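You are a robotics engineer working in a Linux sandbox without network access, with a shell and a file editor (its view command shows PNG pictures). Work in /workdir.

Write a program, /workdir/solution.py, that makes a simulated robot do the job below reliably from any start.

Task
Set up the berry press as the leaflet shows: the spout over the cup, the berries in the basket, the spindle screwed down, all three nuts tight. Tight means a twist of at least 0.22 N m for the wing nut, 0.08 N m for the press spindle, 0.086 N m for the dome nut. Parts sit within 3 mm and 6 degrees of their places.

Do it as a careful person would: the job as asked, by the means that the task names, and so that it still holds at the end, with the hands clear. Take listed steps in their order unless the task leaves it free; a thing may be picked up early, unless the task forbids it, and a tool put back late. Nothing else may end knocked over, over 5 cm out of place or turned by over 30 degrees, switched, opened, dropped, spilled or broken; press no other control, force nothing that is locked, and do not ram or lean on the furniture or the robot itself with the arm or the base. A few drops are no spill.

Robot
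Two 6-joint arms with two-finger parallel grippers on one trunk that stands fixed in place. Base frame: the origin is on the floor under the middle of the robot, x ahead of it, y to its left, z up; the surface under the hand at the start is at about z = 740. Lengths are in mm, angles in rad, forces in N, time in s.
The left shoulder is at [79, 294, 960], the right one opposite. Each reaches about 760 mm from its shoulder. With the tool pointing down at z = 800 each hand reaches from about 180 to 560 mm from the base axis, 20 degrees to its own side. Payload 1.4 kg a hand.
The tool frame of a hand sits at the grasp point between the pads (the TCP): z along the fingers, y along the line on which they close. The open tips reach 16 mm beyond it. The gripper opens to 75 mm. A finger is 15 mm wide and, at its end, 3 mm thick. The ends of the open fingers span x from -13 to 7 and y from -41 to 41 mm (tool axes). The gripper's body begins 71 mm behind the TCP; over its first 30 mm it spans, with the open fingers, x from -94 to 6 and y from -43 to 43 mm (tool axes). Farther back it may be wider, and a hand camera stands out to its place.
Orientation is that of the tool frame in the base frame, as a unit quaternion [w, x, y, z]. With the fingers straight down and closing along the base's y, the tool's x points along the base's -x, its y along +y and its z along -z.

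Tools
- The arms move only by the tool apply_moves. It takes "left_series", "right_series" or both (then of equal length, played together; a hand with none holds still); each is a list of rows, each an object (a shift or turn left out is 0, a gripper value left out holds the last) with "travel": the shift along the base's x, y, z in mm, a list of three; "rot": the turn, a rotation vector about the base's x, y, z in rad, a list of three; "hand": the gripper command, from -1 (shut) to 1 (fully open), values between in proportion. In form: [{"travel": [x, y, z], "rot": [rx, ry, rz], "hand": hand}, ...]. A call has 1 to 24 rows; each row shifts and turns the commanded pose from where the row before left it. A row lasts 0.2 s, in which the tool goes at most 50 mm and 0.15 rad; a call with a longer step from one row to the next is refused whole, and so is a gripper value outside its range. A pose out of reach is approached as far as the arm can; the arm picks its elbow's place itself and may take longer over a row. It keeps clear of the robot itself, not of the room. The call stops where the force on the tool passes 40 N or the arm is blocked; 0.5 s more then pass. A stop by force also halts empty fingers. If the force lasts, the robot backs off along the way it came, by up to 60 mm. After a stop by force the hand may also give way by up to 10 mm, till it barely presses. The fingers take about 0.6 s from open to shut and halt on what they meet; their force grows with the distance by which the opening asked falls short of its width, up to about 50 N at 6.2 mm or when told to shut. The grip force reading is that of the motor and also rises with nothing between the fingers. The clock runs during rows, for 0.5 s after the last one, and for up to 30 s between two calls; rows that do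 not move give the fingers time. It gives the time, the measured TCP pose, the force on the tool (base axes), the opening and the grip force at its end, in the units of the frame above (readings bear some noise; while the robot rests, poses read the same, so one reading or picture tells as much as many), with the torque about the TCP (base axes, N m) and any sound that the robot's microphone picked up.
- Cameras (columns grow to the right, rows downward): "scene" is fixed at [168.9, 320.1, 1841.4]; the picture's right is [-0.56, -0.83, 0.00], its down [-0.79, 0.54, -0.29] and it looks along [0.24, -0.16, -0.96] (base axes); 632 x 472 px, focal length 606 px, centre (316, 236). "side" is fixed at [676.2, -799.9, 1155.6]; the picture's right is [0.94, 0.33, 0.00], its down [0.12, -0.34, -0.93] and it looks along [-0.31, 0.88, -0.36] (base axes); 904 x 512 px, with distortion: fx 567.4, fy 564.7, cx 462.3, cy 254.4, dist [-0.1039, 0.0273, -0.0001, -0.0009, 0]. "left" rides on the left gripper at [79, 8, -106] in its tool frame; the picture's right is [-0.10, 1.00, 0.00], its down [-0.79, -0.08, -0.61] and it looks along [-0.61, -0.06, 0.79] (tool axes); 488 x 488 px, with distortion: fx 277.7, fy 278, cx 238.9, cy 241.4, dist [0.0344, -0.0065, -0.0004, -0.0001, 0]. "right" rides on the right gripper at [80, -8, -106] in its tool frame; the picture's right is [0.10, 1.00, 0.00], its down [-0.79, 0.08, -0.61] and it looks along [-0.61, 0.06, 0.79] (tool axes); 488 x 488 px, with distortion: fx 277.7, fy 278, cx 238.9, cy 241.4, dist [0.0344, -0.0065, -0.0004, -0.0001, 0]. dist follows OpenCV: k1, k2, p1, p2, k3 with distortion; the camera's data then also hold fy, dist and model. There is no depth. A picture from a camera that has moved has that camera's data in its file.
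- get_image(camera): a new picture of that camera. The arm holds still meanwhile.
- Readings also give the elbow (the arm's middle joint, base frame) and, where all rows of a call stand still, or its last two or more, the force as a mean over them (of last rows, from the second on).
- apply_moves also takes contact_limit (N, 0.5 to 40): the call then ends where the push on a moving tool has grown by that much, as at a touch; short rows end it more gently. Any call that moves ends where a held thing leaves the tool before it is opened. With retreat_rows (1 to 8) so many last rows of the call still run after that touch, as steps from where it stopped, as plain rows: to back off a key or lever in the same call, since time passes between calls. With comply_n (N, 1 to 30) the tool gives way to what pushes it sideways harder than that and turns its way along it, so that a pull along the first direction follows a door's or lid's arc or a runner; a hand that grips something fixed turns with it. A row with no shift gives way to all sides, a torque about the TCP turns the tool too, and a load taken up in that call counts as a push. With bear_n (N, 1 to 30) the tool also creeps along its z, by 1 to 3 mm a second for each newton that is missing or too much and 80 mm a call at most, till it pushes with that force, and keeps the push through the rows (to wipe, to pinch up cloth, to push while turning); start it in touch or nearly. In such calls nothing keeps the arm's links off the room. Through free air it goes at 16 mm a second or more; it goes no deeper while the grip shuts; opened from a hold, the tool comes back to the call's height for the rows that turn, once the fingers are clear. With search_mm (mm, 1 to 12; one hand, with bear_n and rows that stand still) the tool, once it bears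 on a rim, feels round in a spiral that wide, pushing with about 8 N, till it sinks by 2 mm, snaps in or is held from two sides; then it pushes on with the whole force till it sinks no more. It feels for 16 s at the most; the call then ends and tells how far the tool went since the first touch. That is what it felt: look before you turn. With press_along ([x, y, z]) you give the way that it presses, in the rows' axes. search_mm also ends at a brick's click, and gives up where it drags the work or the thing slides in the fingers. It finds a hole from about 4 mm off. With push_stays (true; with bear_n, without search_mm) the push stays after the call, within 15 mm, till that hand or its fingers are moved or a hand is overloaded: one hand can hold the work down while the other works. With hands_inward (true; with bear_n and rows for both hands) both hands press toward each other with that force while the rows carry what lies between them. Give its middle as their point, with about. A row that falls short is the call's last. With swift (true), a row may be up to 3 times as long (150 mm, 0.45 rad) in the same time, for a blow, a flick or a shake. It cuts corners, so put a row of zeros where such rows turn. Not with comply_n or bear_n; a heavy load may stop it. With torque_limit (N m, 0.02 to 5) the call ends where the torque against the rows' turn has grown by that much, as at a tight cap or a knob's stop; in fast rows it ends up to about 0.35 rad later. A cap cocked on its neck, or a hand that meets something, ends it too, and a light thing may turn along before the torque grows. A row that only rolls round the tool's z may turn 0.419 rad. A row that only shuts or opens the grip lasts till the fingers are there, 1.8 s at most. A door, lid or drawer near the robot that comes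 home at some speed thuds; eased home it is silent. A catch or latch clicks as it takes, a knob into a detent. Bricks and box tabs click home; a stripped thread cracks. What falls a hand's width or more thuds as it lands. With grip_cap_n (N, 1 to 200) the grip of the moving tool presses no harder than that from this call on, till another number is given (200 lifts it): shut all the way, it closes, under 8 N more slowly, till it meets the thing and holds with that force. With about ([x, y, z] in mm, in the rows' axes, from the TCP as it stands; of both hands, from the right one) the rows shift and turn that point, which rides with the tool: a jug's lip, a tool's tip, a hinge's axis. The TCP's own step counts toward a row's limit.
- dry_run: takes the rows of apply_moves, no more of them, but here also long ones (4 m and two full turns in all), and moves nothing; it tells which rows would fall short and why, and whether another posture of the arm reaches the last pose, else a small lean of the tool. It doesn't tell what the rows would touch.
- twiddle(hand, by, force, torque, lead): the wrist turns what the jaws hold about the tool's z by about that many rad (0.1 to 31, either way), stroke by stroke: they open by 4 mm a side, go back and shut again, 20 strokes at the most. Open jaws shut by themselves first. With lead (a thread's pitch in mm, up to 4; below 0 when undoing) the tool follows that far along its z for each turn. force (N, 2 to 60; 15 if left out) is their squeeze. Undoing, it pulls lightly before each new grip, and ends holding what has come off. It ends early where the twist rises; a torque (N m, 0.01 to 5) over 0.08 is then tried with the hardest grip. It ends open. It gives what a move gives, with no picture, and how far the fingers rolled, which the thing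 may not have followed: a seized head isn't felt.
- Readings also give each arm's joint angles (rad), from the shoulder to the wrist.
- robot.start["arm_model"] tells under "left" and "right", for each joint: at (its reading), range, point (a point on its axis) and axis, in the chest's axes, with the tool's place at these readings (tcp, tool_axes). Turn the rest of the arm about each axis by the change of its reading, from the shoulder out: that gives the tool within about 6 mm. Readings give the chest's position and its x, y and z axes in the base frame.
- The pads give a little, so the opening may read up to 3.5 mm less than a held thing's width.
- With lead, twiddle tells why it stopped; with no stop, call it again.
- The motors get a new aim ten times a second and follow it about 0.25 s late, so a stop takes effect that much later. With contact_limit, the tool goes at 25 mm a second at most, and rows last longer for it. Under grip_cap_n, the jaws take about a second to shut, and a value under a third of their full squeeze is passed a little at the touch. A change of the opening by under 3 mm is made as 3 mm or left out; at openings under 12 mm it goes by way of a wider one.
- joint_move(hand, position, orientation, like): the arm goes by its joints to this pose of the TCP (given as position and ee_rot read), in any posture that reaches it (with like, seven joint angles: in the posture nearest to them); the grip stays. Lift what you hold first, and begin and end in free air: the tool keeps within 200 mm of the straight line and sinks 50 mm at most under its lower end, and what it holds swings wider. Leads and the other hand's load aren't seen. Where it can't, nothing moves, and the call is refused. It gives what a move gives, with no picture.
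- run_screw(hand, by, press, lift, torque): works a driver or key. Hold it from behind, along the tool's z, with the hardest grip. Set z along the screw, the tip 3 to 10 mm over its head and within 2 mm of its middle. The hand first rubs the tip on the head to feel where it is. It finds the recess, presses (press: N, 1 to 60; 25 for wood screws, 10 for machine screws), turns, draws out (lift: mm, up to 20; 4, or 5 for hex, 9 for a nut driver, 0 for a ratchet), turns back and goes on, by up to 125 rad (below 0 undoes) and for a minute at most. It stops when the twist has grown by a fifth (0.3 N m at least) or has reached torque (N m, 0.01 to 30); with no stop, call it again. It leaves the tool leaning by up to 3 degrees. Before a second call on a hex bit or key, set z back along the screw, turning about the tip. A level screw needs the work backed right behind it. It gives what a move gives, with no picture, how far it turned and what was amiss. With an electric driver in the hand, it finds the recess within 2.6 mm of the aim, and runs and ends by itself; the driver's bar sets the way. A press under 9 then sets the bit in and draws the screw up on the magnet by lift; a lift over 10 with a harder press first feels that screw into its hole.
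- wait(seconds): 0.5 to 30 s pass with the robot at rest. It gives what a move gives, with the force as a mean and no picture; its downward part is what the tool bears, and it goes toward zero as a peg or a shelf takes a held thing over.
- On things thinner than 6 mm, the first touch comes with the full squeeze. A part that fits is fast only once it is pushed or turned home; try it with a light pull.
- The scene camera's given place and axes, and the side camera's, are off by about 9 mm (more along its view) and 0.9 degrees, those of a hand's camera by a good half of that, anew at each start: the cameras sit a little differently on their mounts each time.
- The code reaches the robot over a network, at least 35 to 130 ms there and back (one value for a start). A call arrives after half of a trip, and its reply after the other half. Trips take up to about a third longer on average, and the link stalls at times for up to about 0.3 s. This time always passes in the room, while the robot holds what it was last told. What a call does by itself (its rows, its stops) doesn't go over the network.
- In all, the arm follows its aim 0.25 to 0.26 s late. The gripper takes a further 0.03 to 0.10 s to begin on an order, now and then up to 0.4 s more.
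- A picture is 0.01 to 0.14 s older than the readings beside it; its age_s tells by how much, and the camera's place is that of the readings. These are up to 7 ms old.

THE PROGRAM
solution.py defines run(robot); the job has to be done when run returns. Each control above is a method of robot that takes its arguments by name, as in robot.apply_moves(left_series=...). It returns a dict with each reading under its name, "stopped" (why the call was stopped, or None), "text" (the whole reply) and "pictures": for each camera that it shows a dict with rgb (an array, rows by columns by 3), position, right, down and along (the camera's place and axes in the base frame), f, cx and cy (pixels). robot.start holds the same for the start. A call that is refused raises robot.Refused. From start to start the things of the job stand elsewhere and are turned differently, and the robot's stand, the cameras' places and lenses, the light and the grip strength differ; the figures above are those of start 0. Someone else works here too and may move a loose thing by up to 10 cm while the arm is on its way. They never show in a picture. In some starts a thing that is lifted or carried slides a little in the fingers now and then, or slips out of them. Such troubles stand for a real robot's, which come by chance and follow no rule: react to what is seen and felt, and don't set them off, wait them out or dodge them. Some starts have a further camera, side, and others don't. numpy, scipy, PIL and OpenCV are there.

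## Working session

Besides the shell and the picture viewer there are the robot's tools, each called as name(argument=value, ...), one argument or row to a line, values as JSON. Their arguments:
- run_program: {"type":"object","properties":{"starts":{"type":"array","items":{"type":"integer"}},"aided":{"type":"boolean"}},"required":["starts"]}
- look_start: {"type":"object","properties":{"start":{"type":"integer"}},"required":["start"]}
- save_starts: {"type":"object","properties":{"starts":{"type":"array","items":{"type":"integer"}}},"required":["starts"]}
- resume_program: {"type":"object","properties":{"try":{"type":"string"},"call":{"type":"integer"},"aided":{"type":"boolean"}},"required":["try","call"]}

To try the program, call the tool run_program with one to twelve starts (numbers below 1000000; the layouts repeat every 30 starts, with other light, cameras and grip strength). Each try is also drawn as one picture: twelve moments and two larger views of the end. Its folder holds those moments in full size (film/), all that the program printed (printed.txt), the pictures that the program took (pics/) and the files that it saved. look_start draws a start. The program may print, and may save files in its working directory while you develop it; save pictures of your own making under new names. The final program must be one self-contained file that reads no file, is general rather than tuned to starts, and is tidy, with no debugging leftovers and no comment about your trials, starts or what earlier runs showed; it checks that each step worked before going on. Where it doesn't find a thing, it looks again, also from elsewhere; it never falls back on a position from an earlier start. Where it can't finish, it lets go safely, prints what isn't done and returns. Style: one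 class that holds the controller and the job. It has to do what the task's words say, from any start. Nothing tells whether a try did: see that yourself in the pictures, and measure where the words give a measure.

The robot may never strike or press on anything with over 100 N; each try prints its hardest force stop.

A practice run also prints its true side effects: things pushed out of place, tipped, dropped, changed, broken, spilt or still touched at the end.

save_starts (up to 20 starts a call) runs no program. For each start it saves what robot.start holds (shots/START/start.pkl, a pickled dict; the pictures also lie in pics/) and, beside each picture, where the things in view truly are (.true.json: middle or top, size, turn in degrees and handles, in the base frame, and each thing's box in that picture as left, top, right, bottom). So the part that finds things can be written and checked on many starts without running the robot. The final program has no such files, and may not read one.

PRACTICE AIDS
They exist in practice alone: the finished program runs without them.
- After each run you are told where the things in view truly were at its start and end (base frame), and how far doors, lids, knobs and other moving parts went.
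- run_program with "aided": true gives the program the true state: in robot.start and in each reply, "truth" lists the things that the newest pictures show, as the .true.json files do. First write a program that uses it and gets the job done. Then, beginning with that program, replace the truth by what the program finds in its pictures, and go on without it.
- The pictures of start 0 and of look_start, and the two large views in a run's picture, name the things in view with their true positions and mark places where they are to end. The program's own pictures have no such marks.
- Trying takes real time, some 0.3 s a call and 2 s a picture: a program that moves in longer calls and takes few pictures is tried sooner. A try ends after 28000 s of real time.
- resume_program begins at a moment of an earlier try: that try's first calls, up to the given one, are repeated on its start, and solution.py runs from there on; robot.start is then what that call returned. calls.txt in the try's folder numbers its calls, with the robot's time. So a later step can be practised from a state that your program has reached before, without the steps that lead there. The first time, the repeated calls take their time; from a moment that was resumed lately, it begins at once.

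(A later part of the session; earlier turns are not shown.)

```bash
cd /workdir && cp -r src tmp/src_ctx10 && cat src/p1_geometry.py src/p2_models.py
```

```text
"""Sets up the berry press as its leaflet shows.

Every part is found by fitting its known edges to the pictures. The same fits calibrate the
hand cameras and the arms' joint readings, and steer each part onto its seat. The frame is
drawn within reach first, and parts that no hand can take straight to it are handed on by
way of the table. Lengths are in mm, angles in rad; poses are 4 x 4 matrices.
"""
from collections import namedtuple
from copy import copy
from functools import partial
from itertools import product

import cv2
import numpy as np
from numpy.linalg import inv, norm
from scipy.spatial import ConvexHull

PI = np.pi
DEG = PI / 180
UP = np.array([0.0, 0.0, 1.0])
DOWN = np.diag([-1.0, 1.0, -1.0])
TABLE = 740.0
TABLE_HALF = np.array([320.0, 600.0])
STAND = np.array([169.0, 438.0, 854.0])
WOOD = (0.235, -0.41)


# ---------------------------------------------------------------- poses

def rot_x(a):
    c, s = np.cos(a), np.sin(a)
    return np.array([[1, 0, 0], [0, c, -s], [0, s, c]])


def rot_y(a):
    c, s = np.cos(a), np.sin(a)
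    return np.array([[c, 0, s], [0, 1, 0], [-s, 0, c]])


def rot_z(a):
    c, s = np.cos(a), np.sin(a)
    return np.array([[c, -s, 0], [s, c, 0], [0, 0, 1]])


def rot_exp(vector):
    return cv2.Rodrigues(np.array(vector, float))[0]


def rot_log(R):
    v = np.array([R[2, 1] - R[1, 2], R[0, 2] - R[2, 0], R[1, 0] - R[0, 1]]) / 2
    s, c = norm(v), (np.trace(R) - 1) / 2
    if s < 1e-6:
        return v if c > 0 else cv2.Rodrigues(np.ascontiguousarray(R))[0].ravel()
    return v * np.arctan2(s, c) / s


def rot_nearest(M):
    u, _, v = np.linalg.svd(M)
    return u @ v


def pose(R=None, p=(0, 0, 0)):
    T = np.eye(4)
    if R is not None:
        T[:3, :3] = R
    T[:3, 3] = p
    return T


def flat(x, y, yaw=0.0, z=TABLE):
    """The pose of something that stands upright."""
    return pose(rot_z(yaw), (x, y, z))


def apply(T, points):
    return np.asarray(points, float) @ T[:3, :3].T + T[:3, 3]


def shifted(T, d):
    T = T.copy()
    T[..., :3, 3] += d
    return T


def nudged(T, x):
    """T shifted by x[:3] and turned by x[3:] about its own origin, along the outer axes."""
    return pose(rot_exp(x[3:]) @ T[:3, :3], T[:3, 3] + x[:3])


def offset(T, T0):
    """The x for which nudged(T0, x) is T."""
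    return np.concatenate([T[:3, 3] - T0[:3, 3], rot_log(T[:3, :3] @ T0[:3, :3].T)])


def turned(T, centre, vector):
    R = rot_exp(vector)
    return pose(R @ T[:3, :3], centre + R @ (T[:3, 3] - centre))


def unit(v):
    return v / max(norm(v), 1e-9)


def wrap(a, period=2 * PI):
    return (a + period / 2) % period - period / 2


def yaw_of(T):
    return np.arctan2(T[1, 0], T[0, 0])


def lean_of(T):
    return np.arccos(np.clip(T[2, 2], -1, 1))


def aim(heading, tilt=0.0, roll=0.0):
    """A tool that points down, leans its tips toward the heading and rolls about itself."""
    return rot_z(heading) @ rot_y(-tilt) @ rot_z(roll) @ DOWN


# ---------------------------------------------------------------- solids with visible edges

class Lathe:
    """A solid of revolution. Its profile is a list of (r, z, weight of the circle there).

    A circle with a negative weight is no edge, but shows where it is part of the outline.
    """

    def __init__(self, profile, T=None, outline=1.0, step=2.0):
        self.profile = np.array(profile, float)
        self.T = pose() if T is None else T
        self.back = inv(self.T)
        self.outline, self.step = outline, step
        self.circles, self.bends = [np.zeros((0, 7))], []
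        for i, (r, z, weight) in enumerate(self.profile):
            n = int(np.clip(2 * PI * r / step, 16, 90))
            c, s = np.cos(np.arange(n) * 2 * PI / n), np.sin(np.arange(n) * 2 * PI / n)
            circle = np.stack([r * c, r * s, z + 0 * c, -s, c, 0 * c, abs(weight) + 0 * c], 1)
            if weight > 0:
                self.circles.append(circle)
            elif weight < 0:
                faces = [np.stack([dz * c, dz * s, 0 * c - dr], 1) for dr, dz, _ in np.diff(self.profile[i - 1:i + 2], axis=0)]
                self.bends.append((circle, faces))

    def edges(self, eye):
        """Rows of point, tangent and weight along the circles and the outline."""
        e = apply(self.back, eye)
        rows = self.circles + [circle[((e - circle[:, :3]) * faces).sum(2).prod(0) < 0] for circle, faces in self.bends]
        for (r0, z0, _), (r1, z1, _) in zip(self.profile, self.profile[1:]):
            if z1 - z0 > 0.9 and self.outline:
                c = (r0 + (r1 - r0) * (e[2] - z0) / (z1 - z0)) / (np.hypot(e[0], e[1]) + 1e-9)
                for side in (1, -1) if abs(c) < 1 else ():
                    u = rot_z(np.arctan2(e[1], e[0]) + side * np.arccos(c))[:, 0]
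                    rows.append(line(u * r0 + z0 * UP, u * r1 + z1 * UP, self.outline, self.step))
        rows = np.vstack(rows)
        return np.hstack([apply(self.T, rows[:, :3]), rows[:, 3:6] @ self.T[:3, :3].T, rows[:, 6:]])

    def hides(self, points, eye):
        points = apply(self.back, points)
        rays = apply(self.back, eye) - points
        length = norm(rays, axis=1)
        (x, y, z), (dx, dy, dz) = points.T, rays.T / length
        hit = np.zeros(len(points), bool)
        with np.errstate(all="ignore"):
            for (r0, z0, _), (r1, z1, _) in zip(self.profile, self.profile[1:]):
                if z0 == z1:
                    t = (z0 - z) / dz
                    r = np.hypot(x + t * dx, y + t * dy)
                    hit |= (t > 0.3) & (t < length) & ((r - r0) * (r - r1) <= 0)
                    continue
                k = (r1 - r0) / (z1 - z0)
                r, dr = r0 + k * (z - z0), k * dz
                a, b = dx * dx + dy * dy - dr * dr, x * dx + y * dy - r * dr
                root = np.sqrt(b * b - a * (x * x + y * y - r * r))
                for t in ((-b - root) / a, (-b + root) / a):
                    h = z + t * dz
                    hit |= (t > 0.3) & (t < length) & ((h - z0) * (h - z1) <= 0)
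        return hit

    def distance(self, points):
        x, y, z = apply(self.back, points).T
        spans = np.diff(self.profile[:, :2], axis=0)
        d = np.stack([np.hypot(x, y), z], 1)[:, None] - self.profile[:-1, :2]
        along = np.clip((d * spans).sum(2) / (spans ** 2).sum(1), 0, 1)
        return norm(d - along[..., None] * spans, axis=2).min(1, initial=1e3)


class Hull:
    """A convex solid, with the rows of its visible edges."""

    def __init__(self, corners, lines=()):
        self.faces = np.unique(ConvexHull(np.array(corners, float)).equations.round(7), axis=0)
        self.rows = np.vstack([np.zeros((0, 7)), *lines])

    def edges(self, eye):
        return self.rows

    def hides(self, points, eye):
        rays = eye - points
        length = norm(rays, axis=1)
        slope = rays / length[:, None] @ self.faces[:, :3].T + 1e-12
        t = (-0.02 - points @ self.faces[:, :3].T - self.faces[:, 3]) / slope
        leave = np.minimum(np.where(slope > 0, t, 1e9).min(1), length)
        return leave - np.maximum(np.where(slope < 0, t, 0).max(1), 0) > 0.2

    def distance(self, points):
        return (points @ self.faces[:, :3].T + self.faces[:, 3]).max(1)


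def line(a, b, weight, step, trim=0.0):
    u, length = unit(b - a), norm(b - a) - 2 * trim
    n = int(length / step + 1.4)
    points = a + (trim + (np.arange(n)[:, None] + 0.5) * length / n) * u
    return np.hstack([points, np.tile([*u, weight], (n, 1))])


def prism(polygon, z0, z1, weights, T=None, step=2.0, trim=0.0):
    """weights: of the lower, the upper and the upright edges."""
    low, high = (apply(pose() if T is None else T, [(x, y, z) for x, y in polygon]) for z in (z0, z1))
    pairs = (zip(low, np.roll(low, 1, 0)), zip(high, np.roll(high, 1, 0)), zip(low, high))
    lines = [line(a, b, w, step, trim) for w, group in zip(weights, pairs) if w for a, b in group]
    return Hull(np.vstack([low, high]), lines)


def box(x0, x1, y0, y1):
    return [(x0, y0), (x1, y0), (x1, y1), (x0, y1)]


def hidden(solids, points, eye):
    hit = np.zeros(len(points), bool)
    for solid in solids:
        hit |= solid.hides(points, eye)
    return hit


def planar(numbers):
    """Complex numbers as points of the plane."""
    return np.stack([numbers.real, numbers.imag], -1)


def outside(corners, points):
    """How far points of the plane lie outside the convex outline with these corners."""
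    sides = ConvexHull(corners).equations
    return (points @ sides[:, :2].T + sides[:, 2]).max(-1)

# ---------------------------------------------------------------- the parts and the fingers
# Each part has its origin at the middle of its underside. The frame's origin lies under the
# press axis, with the posts along x and the cup toward -y.

POST_X, POST_TOP, SHOULDER, PLATTER, RING_Y = 80.0, 180.6, 152.7, 52.3, -92.8
BASE_PLATE = [(-104.5, 59.7), (-104.5, -60), (-40, -127.5), (40, -127.5), (104.5, -60), (104.5, 59.7)]

SOLIDS = {
    "frame": [
        prism(BASE_PLATE, 3.5, 12, (0.3, 1, 0), step=4, trim=12),
        Lathe([(22.6, 15.5, 0.5), (22.6, 12, 0.3)], pose(p=(0, RING_Y, 0)), 0, 3),
        Lathe([(25, 12, 0), (25, 45.4, 0), (56.7, 45.4, 0.5), (56.7, PLATTER, 1), (0, PLATTER, 0)], outline=0),
        *[Lathe([(11, 12, 0), (11, 20.6, 0.5), (6.9, 25.4, 0.3), (6.9, SHOULDER, 1), (3.9, SHOULDER, 0.3),
                 (3.9, POST_TOP, 1), (0, POST_TOP, 0)], pose(p=(x, 0, 0)), step=2.5) for x in (-POST_X, POST_X)]],
    "cup": [Lathe([(0, 0, 0), (20.7, 0, 0.5), (22.5, 30.5, 0), (23.9, 31.5, 0.7), (23.9, 33, 0.7),
                   (21.5, 33.1, 1), (18.5, 3, 0.3), (0, 3, 0)])],
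    "pan": [
        Lathe([(0, 0, 0), (49.3, 0, 0.5), (50, 20, 1), (46.9, 20, 1), (46.9, 4.2, 0.5), (3.7, 4.2, 0.5),
               (3.7, 11, 1), (0, 11, 0)], step=2.5),
        prism(box(-9, 9, -82, -50), 1.3, 3.8, (0.5, 0.3, 0)),
        *[prism(box(x, x + 3, -82, -50), 3.8, 13, (0, 1, 0.5)) for x in (-9, 6)]],
    "disc": [Lathe([(5.3, 0, 0.3), (26.5, 0, 0.6), (26.5, 9.2, 1), (5.3, 9.2, 1.5), (5.3, 0, 0)])],
    "basket": [Lathe([(27.1, 0, 0.3), (30, 0, 0.6), (30, 67, 1), (27.1, 67, 1), (27.1, 0, 0)])],
    "berries": [Lathe([(0, 0, 0), (19.3, 0, -1), (23, 4.1, -1), (24.1, 12.4, -1), (24.4, 25.6, -1), (22.3, 36.3, -1),
                       (13.7, 41, -1), (0, 41.5, 0)])],
    "plate": [Lathe([(0, 0, 0), (26.5, 0, 0.5), (26.5, 9, 1), (10, 9.9, 0.6), (10, 32, 1), (0, 32, 0)])],
    "yoke": [
        prism(box(-93.7, 93.7, -11.9, 11.9), 0, 15.5, (0.7, 1, 0.5), step=2.5, trim=1),
        Lathe([(11.9, 15.5, 0.6), (11.9, 20.2, 1), (7.4, 20.2, 1), (7.4, 15.5, 0)], step=1.5),
        *[Lathe([(4.7, 15.6, 1.5)], pose(p=(x, 0, 0))) for x in (-POST_X, POST_X)]],
    "wing": [
        Lathe([(0, 0, 0), (9, 0, 0.7), (9.2, 10.3, 1), (4.4, 10.3, 1), (4.4, 2, 0), (0, 2, 0)], step=1.5),
        *[prism([(8 * s, 2.4), (18.2 * s, 7.6), (20.6 * s, 18.8), (13.5 * s, 21.3), (8.3 * s, 11)], -2, 2,
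                (1, 1, 1), pose(rot_x(PI / 2)), 1.5) for s in (-1, 1)]],
    "spindle": [Lathe([(0, 0, 0), (5.3, 0, 1), (6.8, 1.5, 0), (6.8, 44.2, 0.3), (13.1, 44.2, 1), (13.1, 56.1, 1),
                       (3.8, 56.1, 0.3), (3.8, 74, 1), (0, 74, 0)], step=1.5)],
    "handle": [
        Lathe([(4.4, 0, 0.5), (13.9, 0, 1), (13.9, 10, 0.6), (4.4, 10, 1), (4.4, 0, 0)], step=1.5),
        *[Lathe([(3.8, 13, 0), (3.85, 27.1, 0), (5.1, 30.1, 0), (5.1, 36.6, 0), (2.7, 38.5, 0.7), (0, 39, 0)],
                pose(rot_z(k * PI / 2) @ rot_y(PI / 2), (0, 0, 5.2)), step=1.5) for k in range(4)]],
    "dome": [Lathe([(0, 0, 0), (9.5, 0, 1), (9.5, 7.9, 0.5), (9.05, 8.9, 0), (9.05, 12, 0.3), (6.9, 16, 0.3),
                    (4.6, 19.1, 0.3), (0, 19.1, 0)], step=1.2)],
    "leaflet": [prism([(-96, 0), (97, 0), (60, 265), (50, 265)], -210, 210, (1, 1, 1), pose(rot_z(PI / 2) @ rot_x(PI / 2)), 12)],
    "holder": [Lathe([(0, 0, 0), (28, 0, 0.6), (28, 25.8, 1), (7.8, 25.8, 1), (7.8, 4, 0.2), (0, 4, 0)])],
}

# How much brighter, redder and bluer than the table each kind of thing is on the whole, as logarithms.
STEEL, BRASS = (0, -0.12, 0.22), (-0.43, 0.135, -0.4)
TINTS = {"frame": (-0.66, 0.52, 0.16), "cup": (-0.1, -0.12, 0.25), "pan": STEEL, "disc": (-0.14, 0.07, -0.11),
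         "basket": (-0.17, -0.03, 0.08), "berries": (-0.52, 0.43, 0.38), "plate": STEEL, "yoke": (-0.79, 0.56, 0.05),
         "wing": BRASS, "spindle": (-0.12, -0.06, 0.14), "handle": (-0.77, -0.04, 0.14), "dome": BRASS,
         "leaflet": (0.22, -0.04, 0.24), "holder": (-0.9, 0.25, 0.08)}

# The share of a kind's edges that has to show for a match to be more likely right than wrong.
SHARES = {"frame": 0.25, "cup": 0.32, "pan": 0.3, "disc": 0.35, "basket": 0.36, "berries": 0.33, "plate": 0.37, "yoke": 0.27,
          "wing": 0.3, "spindle": 0.29, "handle": 0.28, "dome": 0.38, "leaflet": 0.17, "holder": 0.28}

# The order in which the kinds are sought in a picture: the plainest first, and together those that may be mixed up.
ROUNDS = [["frame"], ["leaflet"], ["yoke", "holder", "handle", "berries", "pan"], ["cup", "plate", "disc", "wing", "dome"],
          ["basket", "spindle"]]

# Sections of a finger in the tool frame: z and thickness at its front, x, y and z of its back edge.
FINGER = [(15, 2.95, 5.1, 0.06, 15), (8, 4.27, -3.5, 0.04, 14.42), (-2, 6.0, -10.56, 0.15, 7.37),
          (-12, 7.85, -16.35, 0.19, 1.09), (-28, 14.51, -24.57, 0.78, -7.79),
          (-44, 21.21, -32.81, 1.35, -16.75), (-56, 26.01, -40.34, 1.82, -25.32)]
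ROBOT = Hull(STAND * list(product((-1, 1), repeat=3)))
RAIL = Hull([(x, y, z) for x in (-94, 9) for y in (-110, 110) for z in (-100, -55)])


def finger_solids(gap, pad=0.0):
    """Both fingers at this opening; with pad, widened by that much to mask what lies near them."""
    solids = []
    for s in (-1, 1):
        cuts = [np.array([(7.09, s * (gap / 2 + thick + pad), z + pad), (xb, s * (gap / 2 + yb - pad), zb + pad),
                          (7.09, s * (gap / 2 + 0.39 - 0.06 * z - pad), z + pad)]) for z, thick, xb, yb, zb in FINGER]
        if pad:
            cuts.append(cuts[-1] + [(0, 0, -2), (-30, 0, -32), (0, 0, -2)])
            solids += [Hull(np.vstack(cuts[:4])), Hull(np.vstack(cuts[3:]))]
            continue
        for a, b in zip(cuts, cuts[1:]):
            lines = [line(p, q, w, 1.5) for p, q, w in zip(a, b, (1, 1, 0.3))]
            solids.append(Hull(np.vstack([a, b]), lines + [line(a[0], a[2], 3, 1.5)] * (a is cuts[0])))
    return solids


def pinch(point, heading, tilt, depth):
    """The tool's pose that has the middle of the pads at point, and the tips depth below it."""
    R = aim(0, tilt)
    ahead, _, height = R @ np.transpose([(7.1, 0, -20), (7.1, 0, 15.3), (-3.5, 0, 14.4), (-11, 0, 7), (-11, 0, -20)])
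    tip = height.argmin()
    level = height[tip] + depth
    middle = np.mean([np.interp(level, height[tip::way], ahead[tip::way]) for way in (1, -1)])
    return pose(rot_z(heading), point) @ pose(R, (-middle, 0, -level))


class Grip:
    """A way to pinch a part as it lies on the table.

    The pads go to one of the points, at one of the headings and tilts (in degrees), and the tips reach
    depth below it; grounded tips then rest on something. The hand comes in open by width + spare.
    """

    def __init__(self, points, headings, depth, width, spare=22, squeeze=200, grounded=True,
                 tilts=(-25, -12, 0, 15, 25, 35, 42, 48, 52)):
        self.width, self.spare, self.squeeze, self.grounded = width, spare, squeeze, grounded
        self.height, self.open = points[0][2], min(width + spare, 75)
        self.pinches = np.array([pinch(point, np.arctan2(point[1], point[0]) * (width == 3) + heading * DEG, tilt * DEG, depth)
                                 for point in points for heading in headings for tilt in tilts])
        self.grasps = self.strains = None

    def fits(self, gap):
        """Whether the fingers, shut to this opening, have the part between them."""
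        return max(self.width - 5, 0.8) < gap < self.width + 4


FAR = dict(grounded=False, tilts=(25, 40, 48, 53, 57, 60))
RIM = [48.5 * rot_z(a * DEG)[:, 0] + 14 * UP for a in range(-45, 226, 15)]
COLLAR = 12.5

# For each part: how many turns leave it alike, its weight, the grip that sets it in its place,
# and shallow or askew grips that only serve to bring it nearer.
HANDLING = {
    "cup": (24, 0.5, Grip([(0, 0, 22)], [0], 13, 44, 20, 25, False)),
    "pan": (1, 2.1, Grip(RIM, [-90, 90], 7.5, 3, grounded=False)),
    "disc": (24, 0.2, Grip([(0, 0, 5.5)], [0], 5.5, 53, 20)),
    "basket": (24, 1.5, Grip([(0, 0, 50)], [0], 13, 60, 15, 25, False)),
    "berries": (24, 0.4, Grip([(0, 0, 29)], [0], 6, 47, 24, 5, False)),
    "plate": (24, 0.7, Grip([(0, 0, 21)], [0], 11.5, 20, 18), Grip([(0, 0, 27)], [0], 7, 20, **FAR)),
    "yoke": (2, 4.6, Grip([(x, 0, 9) for x in (0, -30, 30, -60, 60, -84, 84)], [0], 9, 24),
             Grip([(0, 0, 18.5)], range(45, 136, 9), 3, 24, 14, tilts=FAR["tilts"])),
    "wing": (2, 0.2, Grip([(0, 0, 5.5)], [0], 5.5, 18.4), Grip([(0, 0, 5.5)], [-36, -18, 18, 36], 5.5, 18.4, 26),
             Grip([(-16.5, 0, 16)], range(-30, 31, 10), 4, 4, **FAR)),
    "spindle": (24, 1.0, Grip([(COLLAR, 0, 12)], [0, 180], 12, 26, tilts=(-36, -25, -12, 0, 15, 30, 42, 48, 52)),
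                Grip([(COLLAR, 0, 12)], [-22, 22, 158, 202], 12, 26, 28),
                Grip([(COLLAR - 1.3, 0, 23)], [*range(-120, -59, 10), *range(60, 121, 10)], 3, 12, **FAR)),
    "handle": (4, 0.5, Grip([(0, 0, 5.5)], [45], 5.5, 27.8, 18)),
    "dome": (24, 0.2, Grip([(0, 0, 6)], [0], 6, 19)),
}

# The leaflet's steps: the part that each one sits on and its place from there, the heights above
# that place at which it enters and at which it is let go, and how far it may lie aside.
Step = namedtuple("Step", "on place entry release play")
STEPS = {
    "cup": Step(None, (0, RING_Y, 12), 3.5, 0, 1.5),
    "pan": Step(None, (0, 0, PLATTER), 6.3, 0, 1.5),
    "disc": Step("pan", (0, 0, 4), 6.8, 0, 1.5),
    "basket": Step("disc", (0, 0, 0), 9.2, 0, 1.5),
    "berries": Step("basket", (0, 0, 9.2), 58, 37, 5),
    "plate": Step("basket", (0, 0, 50.5), 16.5, 0, 1.5),
    "yoke": Step(None, (0, 0, SHOULDER), POST_TOP - SHOULDER, 0, 1.5),
    "wing 1": Step(None, (-POST_X, 0, SHOULDER + 15.5), 12.4, 7.8, 1.5),
    "wing 2": Step(None, (POST_X, 0, SHOULDER + 15.5), 12.4, 7.8, 1.5),
    "spindle": Step("yoke", (0, 0, -12), 32.2, 24.3, 1.5),
    "handle": Step("spindle", (0, 0, 56.1), 17.9, 0, 1.5),
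    "dome": Step("spindle", (0, 0, 66.9), 7.1, 7.1, 1.5),
}

# A thread's pitch, the twist that makes it tight, the height on the part at which the fingers
# turn it, and the opening at which they go round it.
Thread = namedtuple("Thread", "pitch tight grip open")
THREADS = {"wing": Thread(1.25, 0.22, 7, 50), "spindle": Thread(6.0, 0.08, 48, 40), "dome": Thread(1.25, 0.086, 6, 33)}
RESTS = {"spindle": pose(rot_y(81.6 * DEG), (-37, 0, 6.5))}


class Part:
    """A thing on the table. It lies at spot (x, y, yaw), sits at seat in the frame, or is in a hand."""

    def __init__(self, name, slot):
        self.name, self.kind, self.slot = name, name.split()[0], slot
        self.solids, self.rest = SOLIDS[self.kind], RESTS.get(self.kind, pose())
        self.step, self.enough = STEPS.get(name), {"frame": 0.42, "berries": 0.27, "spindle": 0.25}.get(name, 0.33)
        self.spot = self.seat = None
        self.trust, self.caught = 0.0, False
        self.points = np.vstack([solid.edges(eye)[:, :3] for solid in self.solids for eye in 900 * np.eye(3)])
        self.cloud = self.points[::len(self.points) // 90 + 1]
        self.size = norm(self.points, axis=1).max()
        self.top = apply(self.rest, self.points)[:, 2].max()
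        self.radius = norm(apply(self.rest, self.points)[:, :2], axis=1).max()
        self.tint = np.array(TINTS[self.kind])
        self.turns, self.weight, *self.grips = HANDLING.get(self.kind, (24 if name == "holder" else 1, 0))
        self.grip = self.grips[0] if self.grips else None
        self.yaws = 1 if self.kind in RESTS else self.turns
        self.alike = np.array([pose(rot_z(2 * PI * k / self.turns)) for k in range(self.turns)])
        for grip in self.grips:
            grip.grasps = self.alike[:None if grip is self.grip else self.yaws] @ (inv(self.rest) @ grip.pinches)[:, None]
            grip.strains = (self.weight * np.cross(grip.pinches[:, :3, 3], grip.pinches[:, :3, 1])[:, 2] / 170) ** 2

    def footprint(self, T):
        """Evenly spaced points round the outline that the part has from above at the pose T."""
        corners = cv2.convexHull(apply(T, self.points)[:, :2].astype(np.float32))[:, 0] @ (1, 1j)
        corners = np.append(corners, corners[0])
        marks = np.append(0, np.cumsum(np.abs(np.diff(corners))))
        return planar(np.interp(np.linspace(0, marks[-1], int(marks[-1] / 25) + 9)[1:], marks, corners))

    def spot_at(self, T):
        """The spot of the part at the pose T, turned as little from its known spot as its symmetry allows."""
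        T, known = T @ inv(self.rest), 0 if self.spot is None else self.spot[2]
        return np.array([*T[:2, 3], known + wrap(yaw_of(T) - known, 2 * PI / self.yaws) * (self.yaws < 24)])

    def lift(self, grip):
        """How far above its hold the hand hovers on the table."""
        return max(45.0, self.top - grip.height + 35)
```

```bash
cd /workdir && cat src/p4_arm.py src/p5_control.py
```

```text
# ---------------------------------------------------------------- an arm

JOINT_LOW = np.array([-2.58, -1.53, 0.33, -1.535, 0.4, -2.059])
JOINT_HIGH = np.array([3.01, 2.05, 2.9, 1.535, 2.74, 2.059])
WRIST_TO_TCP = np.array([-44.0, 0.0, -166.3])
UPPER_ARM, FOREARM = 264.0, np.array([245.0, 0.0, 60.0])
STIFFNESS = np.array([80.0, 80.0, 80.0, 10.0, 10.0, 10.0]) * 1000
FRICTION = np.array([4.2, 6.5, 7.5, 6.8, 7, 6.2]) / 1000
PLAY = np.array([0.1, 0.1, 0.15, 0.2, 0.2, 0.2]) * DEG
ERROR_MEAN = np.array([0, 0, 0, 0, 0, 0, 0.6, 0, 0, 0]) * DEG
ERROR_SPREAD = np.array([1.5, 1.0, 1.0, 1.8, 2.5, 3.0, 0.4, 0.4, 0.4, 0.3]) * DEG
BODY = np.array([(-44, 0, -125, 37), (-44, 0, -166, 38), (50, 0, -118, 10), (20, 0, -122, 10),
                 *[(x, y, z, 10) for x, z in ((87, -114), (72, -119)) for y in (-12, 12)],
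                 *[(x, y, -86, 15) for x in (-80, -56, -32, -8) for y in (-29, 0, 29)]], float)
FINGER_BALLS = np.array([(x, r - 0.3, z, r)
                         for z, r in ((13, 2.4), (7, 2.7), (0, 3.2), (-8, 4), (-17, 5), (-28, 7.5), (-42, 10.5), (-60, 13))
                         for x in np.linspace(7 - r, 1.4 * r - 3.5 - 0.95 * (14.5 - z), 2 if z > 10 else 4)]
                        + [(-52, 9, -47, 9), *[(x, y, z, 8) for x, z in ((-1, -61), (-72, -58), (-87, -61)) for y in (8, 22)]])


def hand_balls(gap):
    """Balls (x, y, z, r) in the tool frame that cover the gripper, its camera and its fingers."""
    finger = FINGER_BALLS + (0, gap / 2, 0, 0)
    return np.vstack([BODY, finger, finger * (1, -1, 1, 1)])


def moved_balls(T, balls):
    return np.column_stack([apply(T, balls[:, :3]), balls[:, 3]])


class Arm:
    """What is known of one arm: its kinematics, the errors of its readings, its camera and its load.

    A "reading" is a set of joint angles as the motors count them; a pose is where the tool truly is.
    """

    def __init__(self, name, slot):
        self.name, self.slot = name, slot
        s = self.side = 1 if name == "left" else -1
        self.base = np.array([60.0, 300.0 * s, 960.0])
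        axes = [(-0.0975 * s, 0.9952, 0), (-0.7869, -0.0771 * s, -0.6123), (-0.6094, -0.0597 * s, 0.7906)]
        self.mount = pose(rot_nearest(np.transpose(axes)), (79.6, 7.9 * s, -106.5))
        self.errors = ERROR_MEAN.copy()
        self.views = self.lookouts()
        self.q = self.command = None
        self.gap, self.calls, self.tried = 75.0, 0, []
        self.load = self.load_pose = self.load_guess = self.grip = None

    def chain(self, q):
        """The tool's pose by the readings, and balls that cover the arm."""
        R = rot_z(-self.side * q[0])
        shoulder = self.base + 20 * R[:, 0]
        elbow = shoulder + R @ rot_y(q[1])[:, 2] * UPPER_ARM
        wrist = elbow + R @ rot_y(q[1] + q[2] - PI / 2) @ FOREARM
        R = R @ rot_y(q[1] + q[2] + q[3] - PI)
        knuckle = wrist - 74 * R[:, 2]
        centres = [*np.linspace(shoulder, elbow, 6)[2:], *np.linspace(elbow, wrist, 6)[1:], knuckle + 45 * R[:, 0]]
        R = R @ rot_x(self.side * (q[4] - PI / 2)) @ rot_z(self.side * q[5])
        return pose(R @ DOWN, knuckle + R @ WRIST_TO_TCP), np.column_stack([centres, np.full(10, 42.0)])

    def forward(self, q):
        return self.chain(q)[0]

    def inverse(self, T):
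        """The readings for one or many tool poses. Out of reach, the elbow's lies beyond its limit."""
        R = T[..., :3, :3] * (-1, 1, -1)
        x, y, z = np.moveaxis(T[..., :3, 3] - R @ WRIST_TO_TCP - self.base, -1, 0)
        heading = np.arctan2(y, x)
        c, s = np.cos(heading)[..., None], np.sin(heading)[..., None]
        ahead, aside = c * R[..., 0, :] + s * R[..., 1, :], c * R[..., 1, :] - s * R[..., 0, :]
        pitch = np.arctan2(ahead[..., 2], R[..., 2, 2])
        swing, roll = np.arcsin(np.clip(-aside[..., 2], -1, 1)), np.arctan2(aside[..., 0], aside[..., 1])
        r, z, length = np.hypot(x, y) - 20 + 74 * np.sin(pitch), z + 74 * np.cos(pitch), norm(FOREARM)
        bend = np.arccos(np.clip((r * r + z * z - UPPER_ARM ** 2 - length ** 2) / (2 * UPPER_ARM * length), -1, 1))
        q2 = np.arctan2(r, z) - np.arctan2(length * np.sin(bend), UPPER_ARM + length * np.cos(bend))
        q3 = bend + np.arctan2(FOREARM[2], FOREARM[0])
        side = self.side
        return np.stack([-side * heading, q2, q3, pitch - q2 - q3 + PI, PI / 2 + side * swing, side * roll], -1)

    @staticmethod
    def levers(q):
        """How much gravity bends each of the four middle joints."""
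        elbow, hand = np.sin(q[..., 1] + q[..., 2] - 0.24), np.sin(q[..., 1] + q[..., 2] + q[..., 3])
        return np.stack([0.65 * np.sin(q[..., 1]) + 0.45 * elbow + 0.15 * hand, elbow + 0.35 * hand, hand,
                         np.cos(q[..., 4])], -1)

    def friction(self, q):
        """How far each moving joint trails its command."""
        return FRICTION + (0, 0.008 * abs(self.levers(q)[0]), 0, 0, 0, 0)

    def error(self, q):
        """True minus read joint angles: fixed offsets, and sag."""
        error = np.zeros_like(q) + self.errors[:6]
        error[..., 1:5] += self.errors[6:] * self.levers(q)
        return error

    def tool(self, q=None):
        q = self.q if q is None else q
        return self.forward(q + self.error(q))

    def solve(self, T):
        """The readings at which the tool truly has the pose T."""
        q = self.inverse(T)
        return q - self.error(q - self.error(q))

    def slack(self, T):
        """How far the joint nearest to its limit is from it, with the tool at T."""
        q = self.solve(T)
        slack = np.minimum(q - JOINT_LOW, JOINT_HIGH - q).min(-1)
        return np.where(self.inverse(T)[..., 2] < 0.3, -1, slack)

    def wariness(self, tools):
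        """A cost for each of the tool's poses that grows with its likeness to holds that came to nothing."""
        cost = 0
        for T in self.tried:
            cost += 3 * np.exp(-(((tools - T)[..., :3, :] / (0.5, 0.5, 0.5, 50)) ** 2).sum((-1, -2)))
        return cost

    def lookouts(self):
        """A coarse grid of the tool's poses from which its camera may look at the table."""
        poses = np.array([pose(aim((bearing + turn) * DEG, lean * DEG), self.base + rot_z(bearing * DEG) @ (reach, 0, z))
                          for bearing in np.arange(-60, 91, 15) * self.side for reach in range(190, 560, 60) for z in (-120, -50, 25, 90)
                          for lean in (-25, -10, 5, 20, 35) for turn in (-40, 0, 40)])
        return poses[self.slack(poses) > 0.15]

    def bearing(self, p):
        return np.arctan2(p[1] - self.base[1], p[0] - self.base[0])

    def distance(self, p):
        return np.hypot(p[0] - self.base[0], p[1] - self.base[1])

    def jacobian(self, q, point=None):
        """Shift and turn, for each joint, of the tool or of a point that rides with it."""
        T = self.forward(q)
        J = np.stack([offset(self.forward(q + 1e-5 * e), T) * 1e5 for e in np.eye(6)], 1)
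        if point is not None:
            J[:3] += np.cross(J[3:].T, point - T[:3, 3]).T
        return J

    def push(self, q, force):
        """How far the commands have to lead the joints for the tool to push with this force."""
        return self.jacobian(q)[:3].T @ force / STIFFNESS if np.any(force) else 0


# ---------------------------------------------------------------- the job

RELAY_COST = 9
CATCH = 0.5
FOUND, SURE = 1.5, 3.5
SPOUT = 0.17
TRIES = 6
SHORT = "out of reach"
SEARCH = [(0, 0), (0, 0), (0, 0), (2, 0), (-2, 0), (0, 2), (0, -2), (0, 0), (2.5, 2.2), (-2.5, -2.2), (2.5, -2.2), (-2.5, 2.2)]

# A part's way in one hand: the tool's pose on it at the start, then the poses of part and tool at the end.
Leg = namedtuple("Leg", "cost arm grip grasp place tool last")
# A straight pull on the post at this x of the frame, and the spots through which the frame goes.
Pull = namedtuple("Pull", "arm post heading length spots")


class Trouble(Exception):
    """A step did not go as it should."""


class BerryPress:
    def __init__(self, robot):
        self.robot = robot
        self.left, self.right = self.arms = Arm("left", slice(0, 10)), Arm("right", slice(10, 20))
        names = ["frame", "holder", "leaflet", *STEPS]
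        self.parts = {name: Part(name, slice(20 + 3 * i, 23 + 3 * i)) for i, name in enumerate(names)}
        self.frame = self.parts["frame"]
        self.covariance = np.diag(np.concatenate([ERROR_SPREAD, ERROR_SPREAD, np.ones(3 * len(names))]) ** 2)
        self.table = flat(*find_table(View(robot.start["pictures"]["scene"])))
        self.area = self.reply = None
        self.read(robot.start)
        for arm in self.arms:
            arm.command = arm.forward(arm.q)

    # ------------------------------------------------------------ controls

    def read(self, reply):
        self.reply = reply
        for arm in self.arms:
            w, *v = unit(np.array(reply[arm.name + "_ee_rot"], float))
            R = rot_exp(2 * np.arctan2(norm(v), w) * unit(np.array(v)))
            arm.q = arm.inverse(pose(R, reply[arm.name + "_position"]))
            arm.gap = reply[arm.name + "_finger_gap"]
        return reply

    def force(self, arm):
        return np.array(self.reply[arm.name + "_contact_force"], float)

    def twist(self, arm):
        return self.reply[arm.name + "_moment"][2]

    def send(self, arm, commands, gaps=None, **options):
        """Commands a series of readings, a row for each. Returns why it stopped, if it did."""
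        rows, last = [], arm.command
        for i, q in enumerate(commands):
            T = arm.forward(np.clip(q, JOINT_LOW - (0, 0, 0.03, 0, 0, 0), JOINT_HIGH))
            step = offset(T, last)
            n = int(max(norm(step[:3]) / 49, norm(step[3:]) / (0.44 if options.get("swift") else 0.148))) + 1
            row = {"travel": (step[:3] / n).tolist(), "rot": (step[3:] / n).tolist()}
            if gaps is not None and gaps[i] is not None:
                row["hand"] = float(np.clip(gaps[i] / 37.5 - 1, -1, 1))
            rows += [row] * n
            last = T
        for i in range(0, len(rows), 24):
            arm.calls += 1
            reply = self.read(self.robot.apply_moves(**{arm.name + "_series": rows[i:i + 24]}, **options))
            if reply["stopped"] or SHORT in reply["text"]:
                arm.command = arm.forward(arm.q)
                if not reply["stopped"]:
                    dbg("   SHORT", [line for line in reply["text"].split("\n") if SHORT in line])
                    self.resync(arm)
                return reply["stopped"] or SHORT
        arm.command = last
        return None

    def resync(self, arm):
        """The robot's commanded pose creeps from call to call; this sets it to what it is meant to be."""
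        v = rot_log(arm.command[:3, :3])
        turn = [float(np.cos(norm(v) / 2)), *(np.sin(norm(v) / 2) * unit(v)).tolist()]
        try:
            self.read(self.robot.joint_move(hand=arm.name, position=arm.command[:3, 3].tolist(), orientation=turn,
                                            like=self.reply[arm.name + "_joint angles"]))
            arm.calls = 0
        except self.robot.Refused:
            pass

    def commands(self, arm, path, force=0):
        """The commands that lead the joints through these readings against friction and the load's weight."""
        force = force + UP * (arm.load.weight if arm.load else 0)
        commands, ways, path = [], np.zeros(6), np.array([arm.q, *path])
        for i, q in enumerate(path[1:]):
            ahead = path[i + 1:] - path[i]
            far = np.abs(ahead) > 0.003
            ways = np.where(far.any(0), np.sign(ahead[far.argmax(0), range(6)]), ways)
            commands.append(q + ways * arm.friction(q) + arm.push(q, force))
        return commands

    def follow(self, arm, path, gap=None, force=0, **options):
        """Leads the joints through a series of readings; a stop on the way is trouble."""
        stopped = self.send(arm, self.commands(arm, path, force), [gap] * len(path), **options)
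        if stopped:
            raise Trouble("the %s arm was stopped: %s" % (arm.name, stopped))

    @staticmethod
    def straight(arm, start, end, pace):
        """Readings along a straight line, about pace mm apart and closer toward the end."""
        step = offset(end, start)
        n = int(max(norm(step[:3]) / pace, norm(step[3:]) / 0.12)) + 1
        shares = [*np.arange(1, n) / n, 1 - 0.45 / n, 1 - 0.15 / n, 1] if norm(step[:3]) > 5 * n else np.arange(1, n + 1) / n
        return [arm.solve(nudged(start, step * share)) for share in shares]

    def slide(self, arm, T, pace=15.0, **options):
        self.follow(arm, self.straight(arm, arm.tool(), T, pace), **options)

    def rise(self, arm, height):
        """Lifts the tool straight up by this much, or as far as the arm reaches."""
        heights = np.arange(height, 0, -4.0)
        within = arm.slack(np.array([shifted(arm.tool(), h * UP) for h in heights])) > -0.02
        if within.any():
            self.slide(arm, shifted(arm.tool(), heights[within][0] * UP))

    def land(self, arm, T, lead=(), tolerance=2.0):
        """Follows the readings in lead, then comes down on the pose T; again if it ends too high or aside."""
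        target = T
        for _ in range(3):
            self.follow(arm, [*lead, *(arm.solve(shifted(target, h * UP)) for h in (8, 4, 1.5, 0))])
            miss = offset(T, arm.tool())[:3]
            dbg("   land", miss)
            if np.abs(miss).max() < tolerance:
                break
            target, lead = shifted(target, 0.6 * miss), [arm.solve(shifted(T, 9 * UP))]
        return miss

    def fingers(self, arm, gap, squeeze=200):
        if self.send(arm, [arm.q, arm.q], [None, gap], grip_cap_n=squeeze):
            self.send(arm, [arm.q], [gap], grip_cap_n=squeeze)

    # ------------------------------------------------------------ where things are

    def pose_of(self, part):
        for arm in self.arms:
            if arm.load is part:
                return arm.tool() @ arm.load_pose
        if part.seat is not None:
            return self.pose_of(self.frame) @ part.seat
        return None if part.spot is None else flat(*part.spot) @ part.rest

    def standing(self, but=()):
        """The parts with known places that are in no hand."""
        return [part for part in self.parts.values()
                if (part.spot is not None or part.seat is not None) and part not in but]

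    def unsettle(self, part, spread, turn):
        """Forgets what is known of a part's spot, but for this much."""
        self.covariance[part.slot] = self.covariance[:, part.slot] = 0
        self.covariance[part.slot, part.slot] = np.diag([spread, spread, turn]) ** 2

    def look(self, arm):
        view = View(self.robot.get_image(camera=arm.name)["pictures"][arm.name], arm.tool() @ arm.mount)
        view.blockers.append((finger_solids(arm.gap, 1.2) + [RAIL], arm.tool()))
        return view

    def screens(self, view, part, T):
        """The other parts that may hide this one."""
        eye = view.T[:3, 3]
        found = []
        for other in self.standing([part]) + [arm.load for arm in self.arms if arm.load not in (None, part)]:
            place = self.pose_of(other)
            ray, to = T[:3, 3] - eye, place[:3, 3] - eye
            if norm(to - ray * np.clip(to @ ray / (ray @ ray), 0, 1)) < part.size + other.size:
                found.append((other.solids, place))
        return found

    @staticmethod
    def fit_mount(views, nominal, mount):
        """Refines a camera's pose on its hand from (view, fingers) pairs. Returns the share of edges found, and the pose."""
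        prior = np.diag(1 / np.array([4, 4, 4, 0.005, 0.005, 0.005]) ** 2)
        for spread in (12, 9, 6, 4, 3, 2, 1.5, 1, 1):
            rows = []
            for view, solids in views:
                view.T, view.blockers = mount, []
                points, pixels, normals, weights = view.samples(solids, pose())
                distance, clear = view.nearest_edges(pixels, normals, spread)
                G = np.stack([((pixels - view.project(points + 0.01 * e)) * normals).sum(1) * 100 for e in np.eye(3)], 1)
                rows.append(np.column_stack([G, np.cross(points - mount[:3, 3], G), distance, weights * clear]))
            rows = np.vstack(rows)
            J, distance, x = rows[:, :6], rows[:, 6], np.zeros(6)
            for _ in range(4):
                trust = rows[:, 7] / (1 + (2 * (distance - J @ x) / spread) ** 2) ** 1.5 * 1.3 / spread ** 2
                x = np.linalg.solve(J.T * trust @ J + prior, J.T * trust @ distance - prior @ offset(mount, nominal))
            mount = nudged(mount, x)
        return (rows[:, 7] * (np.abs(distance - J @ x) < 0.7)).sum() / rows[:, 7].sum(), mount

    def find_mount(self, arm):
        """Finds where the camera sits on the hand from pictures of the fingers at two openings."""
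        views, best = [], (0, arm.mount)
        for gap in (30, 75):
            self.fingers(arm, gap)
            views.append((View(self.robot.get_image(camera=arm.name)["pictures"][arm.name]), finger_solids(gap)))
        for shift in sorted(product((0, -7, 7), repeat=3), key=norm):
            if best[0] < 0.9:
                best = max(best, self.fit_mount(views, arm.mount, shifted(arm.mount, shift)), key=lambda fit: fit[0])
        dbg("mount", best[0])
        arm.mount = best[1]

    def expect(self, arm, part):
        """How a part's seeming pose depends on what is unknown, and the covariance of that pose."""
        p = self.pose_of(part)[:3, 3]
        J = arm.jacobian(arm.q, p)
        H = np.zeros((6, len(self.covariance)))
        H[:, arm.slot] = -np.hstack([J, J[:, 1:5] * arm.levers(arm.q)])
        H[:, part.slot] = np.transpose([np.eye(6)[0], np.eye(6)[1], [part.spot[1] - p[1], p[0] - part.spot[0], 0, 0, 0, 1]])
        return H, H @ self.covariance @ H.T + J * PLAY ** 2 @ J.T + np.diag([0.3] * 3 + [0.003] * 3) ** 2

    def sight(self, arm, view, part, start=None):
        """Fits a part on the table to a hand's picture, and learns from it about the part and the arm.

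        Returns where the part is for this hand, or None where it isn't seen as expected.
        """
        mean = self.pose_of(part)
        H, S = self.expect(arm, part)
        others = self.screens(view, part, mean)
        if start is None:
            radius = np.clip(2.5 * np.sqrt(max(S[0, 0], S[1, 1])), 4, 45)
            turn = 0 if part.yaws > 4 else min(2.5 * np.sqrt(S[5, 5]), PI)
            step = min(3 / part.size, 0.2) * (1 + turn)
            poses = [flat(*part.spot + (0, 0, k * step)) @ part.rest for k in np.arange(-(turn // step), turn // step + 1)]
            heights = np.array([-1.5, 0, 1.5]) * np.sqrt(S[2, 2]) if S[2, 2] > 9 else [0]
            found = view.search(part.solids, poses, disc_of_shifts(radius, max(1.0, radius / 22), heights), others)
            start = found[0][1] if found else mean
        spreads = (6, 4, 3, 2, 1.5, 1, 1) if S[3, 3] + S[4, 4] > 0.02 ** 2 and part.size > 60 else (3, 2, 1.5, 1.2, 1, 1)
        T, left, share = view.fit(part.solids, start, mean, S, others, spreads)
        if part is self.frame and share < 0.6:
            doubt = np.zeros(len(self.covariance))
            doubt[arm.slot], doubt[part.slot] = ERROR_SPREAD ** 2, (12 ** 2, 12 ** 2, 0.06 ** 2)
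            rival = view.hunt(part.solids, T, mean, S + H * doubt @ H.T, others)
            dbg("   hunt %.2f %.2f" % (share, rival[2]))
            if rival[2] > max(share + 0.1, 0.52):
                dbg("   RECAL", show(offset(rival[0], T)))
                (T, left, share), S = rival, S + H * doubt @ H.T
                self.covariance += np.diag(doubt)
        x = offset(T, mean)
        self.note(view, part, T, others, share, x, x @ inv(S) @ x)
        if share < part.enough * (1 if part is self.frame else 0.8) or x @ inv(S) @ x > 30:
            return None
        gain = self.covariance @ H.T @ inv(S)
        self.covariance -= gain @ (S - left) @ gain.T
        change, before = gain @ x, arm.tool()
        for each in self.arms:
            each.errors += change[each.slot]
        for each in self.parts.values():
            if each.spot is not None:
                each.spot += change[each.slot]
        shift = arm.tool() @ inv(before)
        view.T = shift @ view.T
        view.blockers[-1] = view.blockers[-1][0], arm.tool()
        return shift @ T

    def pinpoint(self, arm, part):
        """Finds a part near its known place in a new picture. Returns where it is for this hand, or None."""
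        if part.seat is not None:
            return self.look_at_press(arm)[1] @ part.seat
        view = self.look(arm)
        matches = view.match(part, np.append(part.spot[:2], TABLE), 45, self.screens(view, part, self.pose_of(part)))
        dbg("   pinpoint", [(round(float(odds), 1), part.spot_at(T) - part.spot) for odds, T in matches])
        matches = [(odds + 2 * (abs(part.spot_at(T) - part.spot)[2] < 0.3), T) for odds, T in matches if odds > -1.2]
        if not matches:
            return None
        T = max(matches, key=lambda match: match[0])[1] @ inv(part.rest)
        part.spot = part.spot_at(T @ part.rest)
        self.unsettle(part, 10, 0.15)
        return self.sight(arm, view, part, flat(*part.spot, T[2, 3]) @ part.rest)

    def refit(self, view, part, mean, spread, lean, turn, axes=np.eye(3)):
        """Fits a part that is near the pose mean. Returns its pose, and the share of its edges found."""
        others = self.screens(view, part, mean)
        covariance = np.diag([0, 0, 0, lean, lean, turn]) ** 2.0
        covariance[:3, :3] = axes * np.square(spread) @ axes.T
        shifts = disc_of_shifts(2.5, 0.25) * spread @ axes.T
        step = 2 / part.size
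        poses = [mean @ pose(rot_z(k * step)) for k in np.arange(-(2 * turn // step), 2 * turn // step + 1)]
        found = view.search(part.solids, poses, shifts, others)
        if not found:
            return mean, 0.0
        T, _, share = view.fit(part.solids, found[0][1], mean, covariance, others)
        if part.kind == "pan":
            score, start = max(view.spout_turns(part, T, 0.35, others), key=lambda item: item[0], default=(0, T))
            dbg("   spout %.2f %.1f" % (score, offset(start, T)[5] / DEG))
            if score > SPOUT:
                T, _, share = view.fit(part.solids, start, mean @ inv(T) @ start, covariance, others)
        self.note(view, part, T, others, share, offset(T, mean), 0)
        return T, share

    def note(self, *_):
        pass
```

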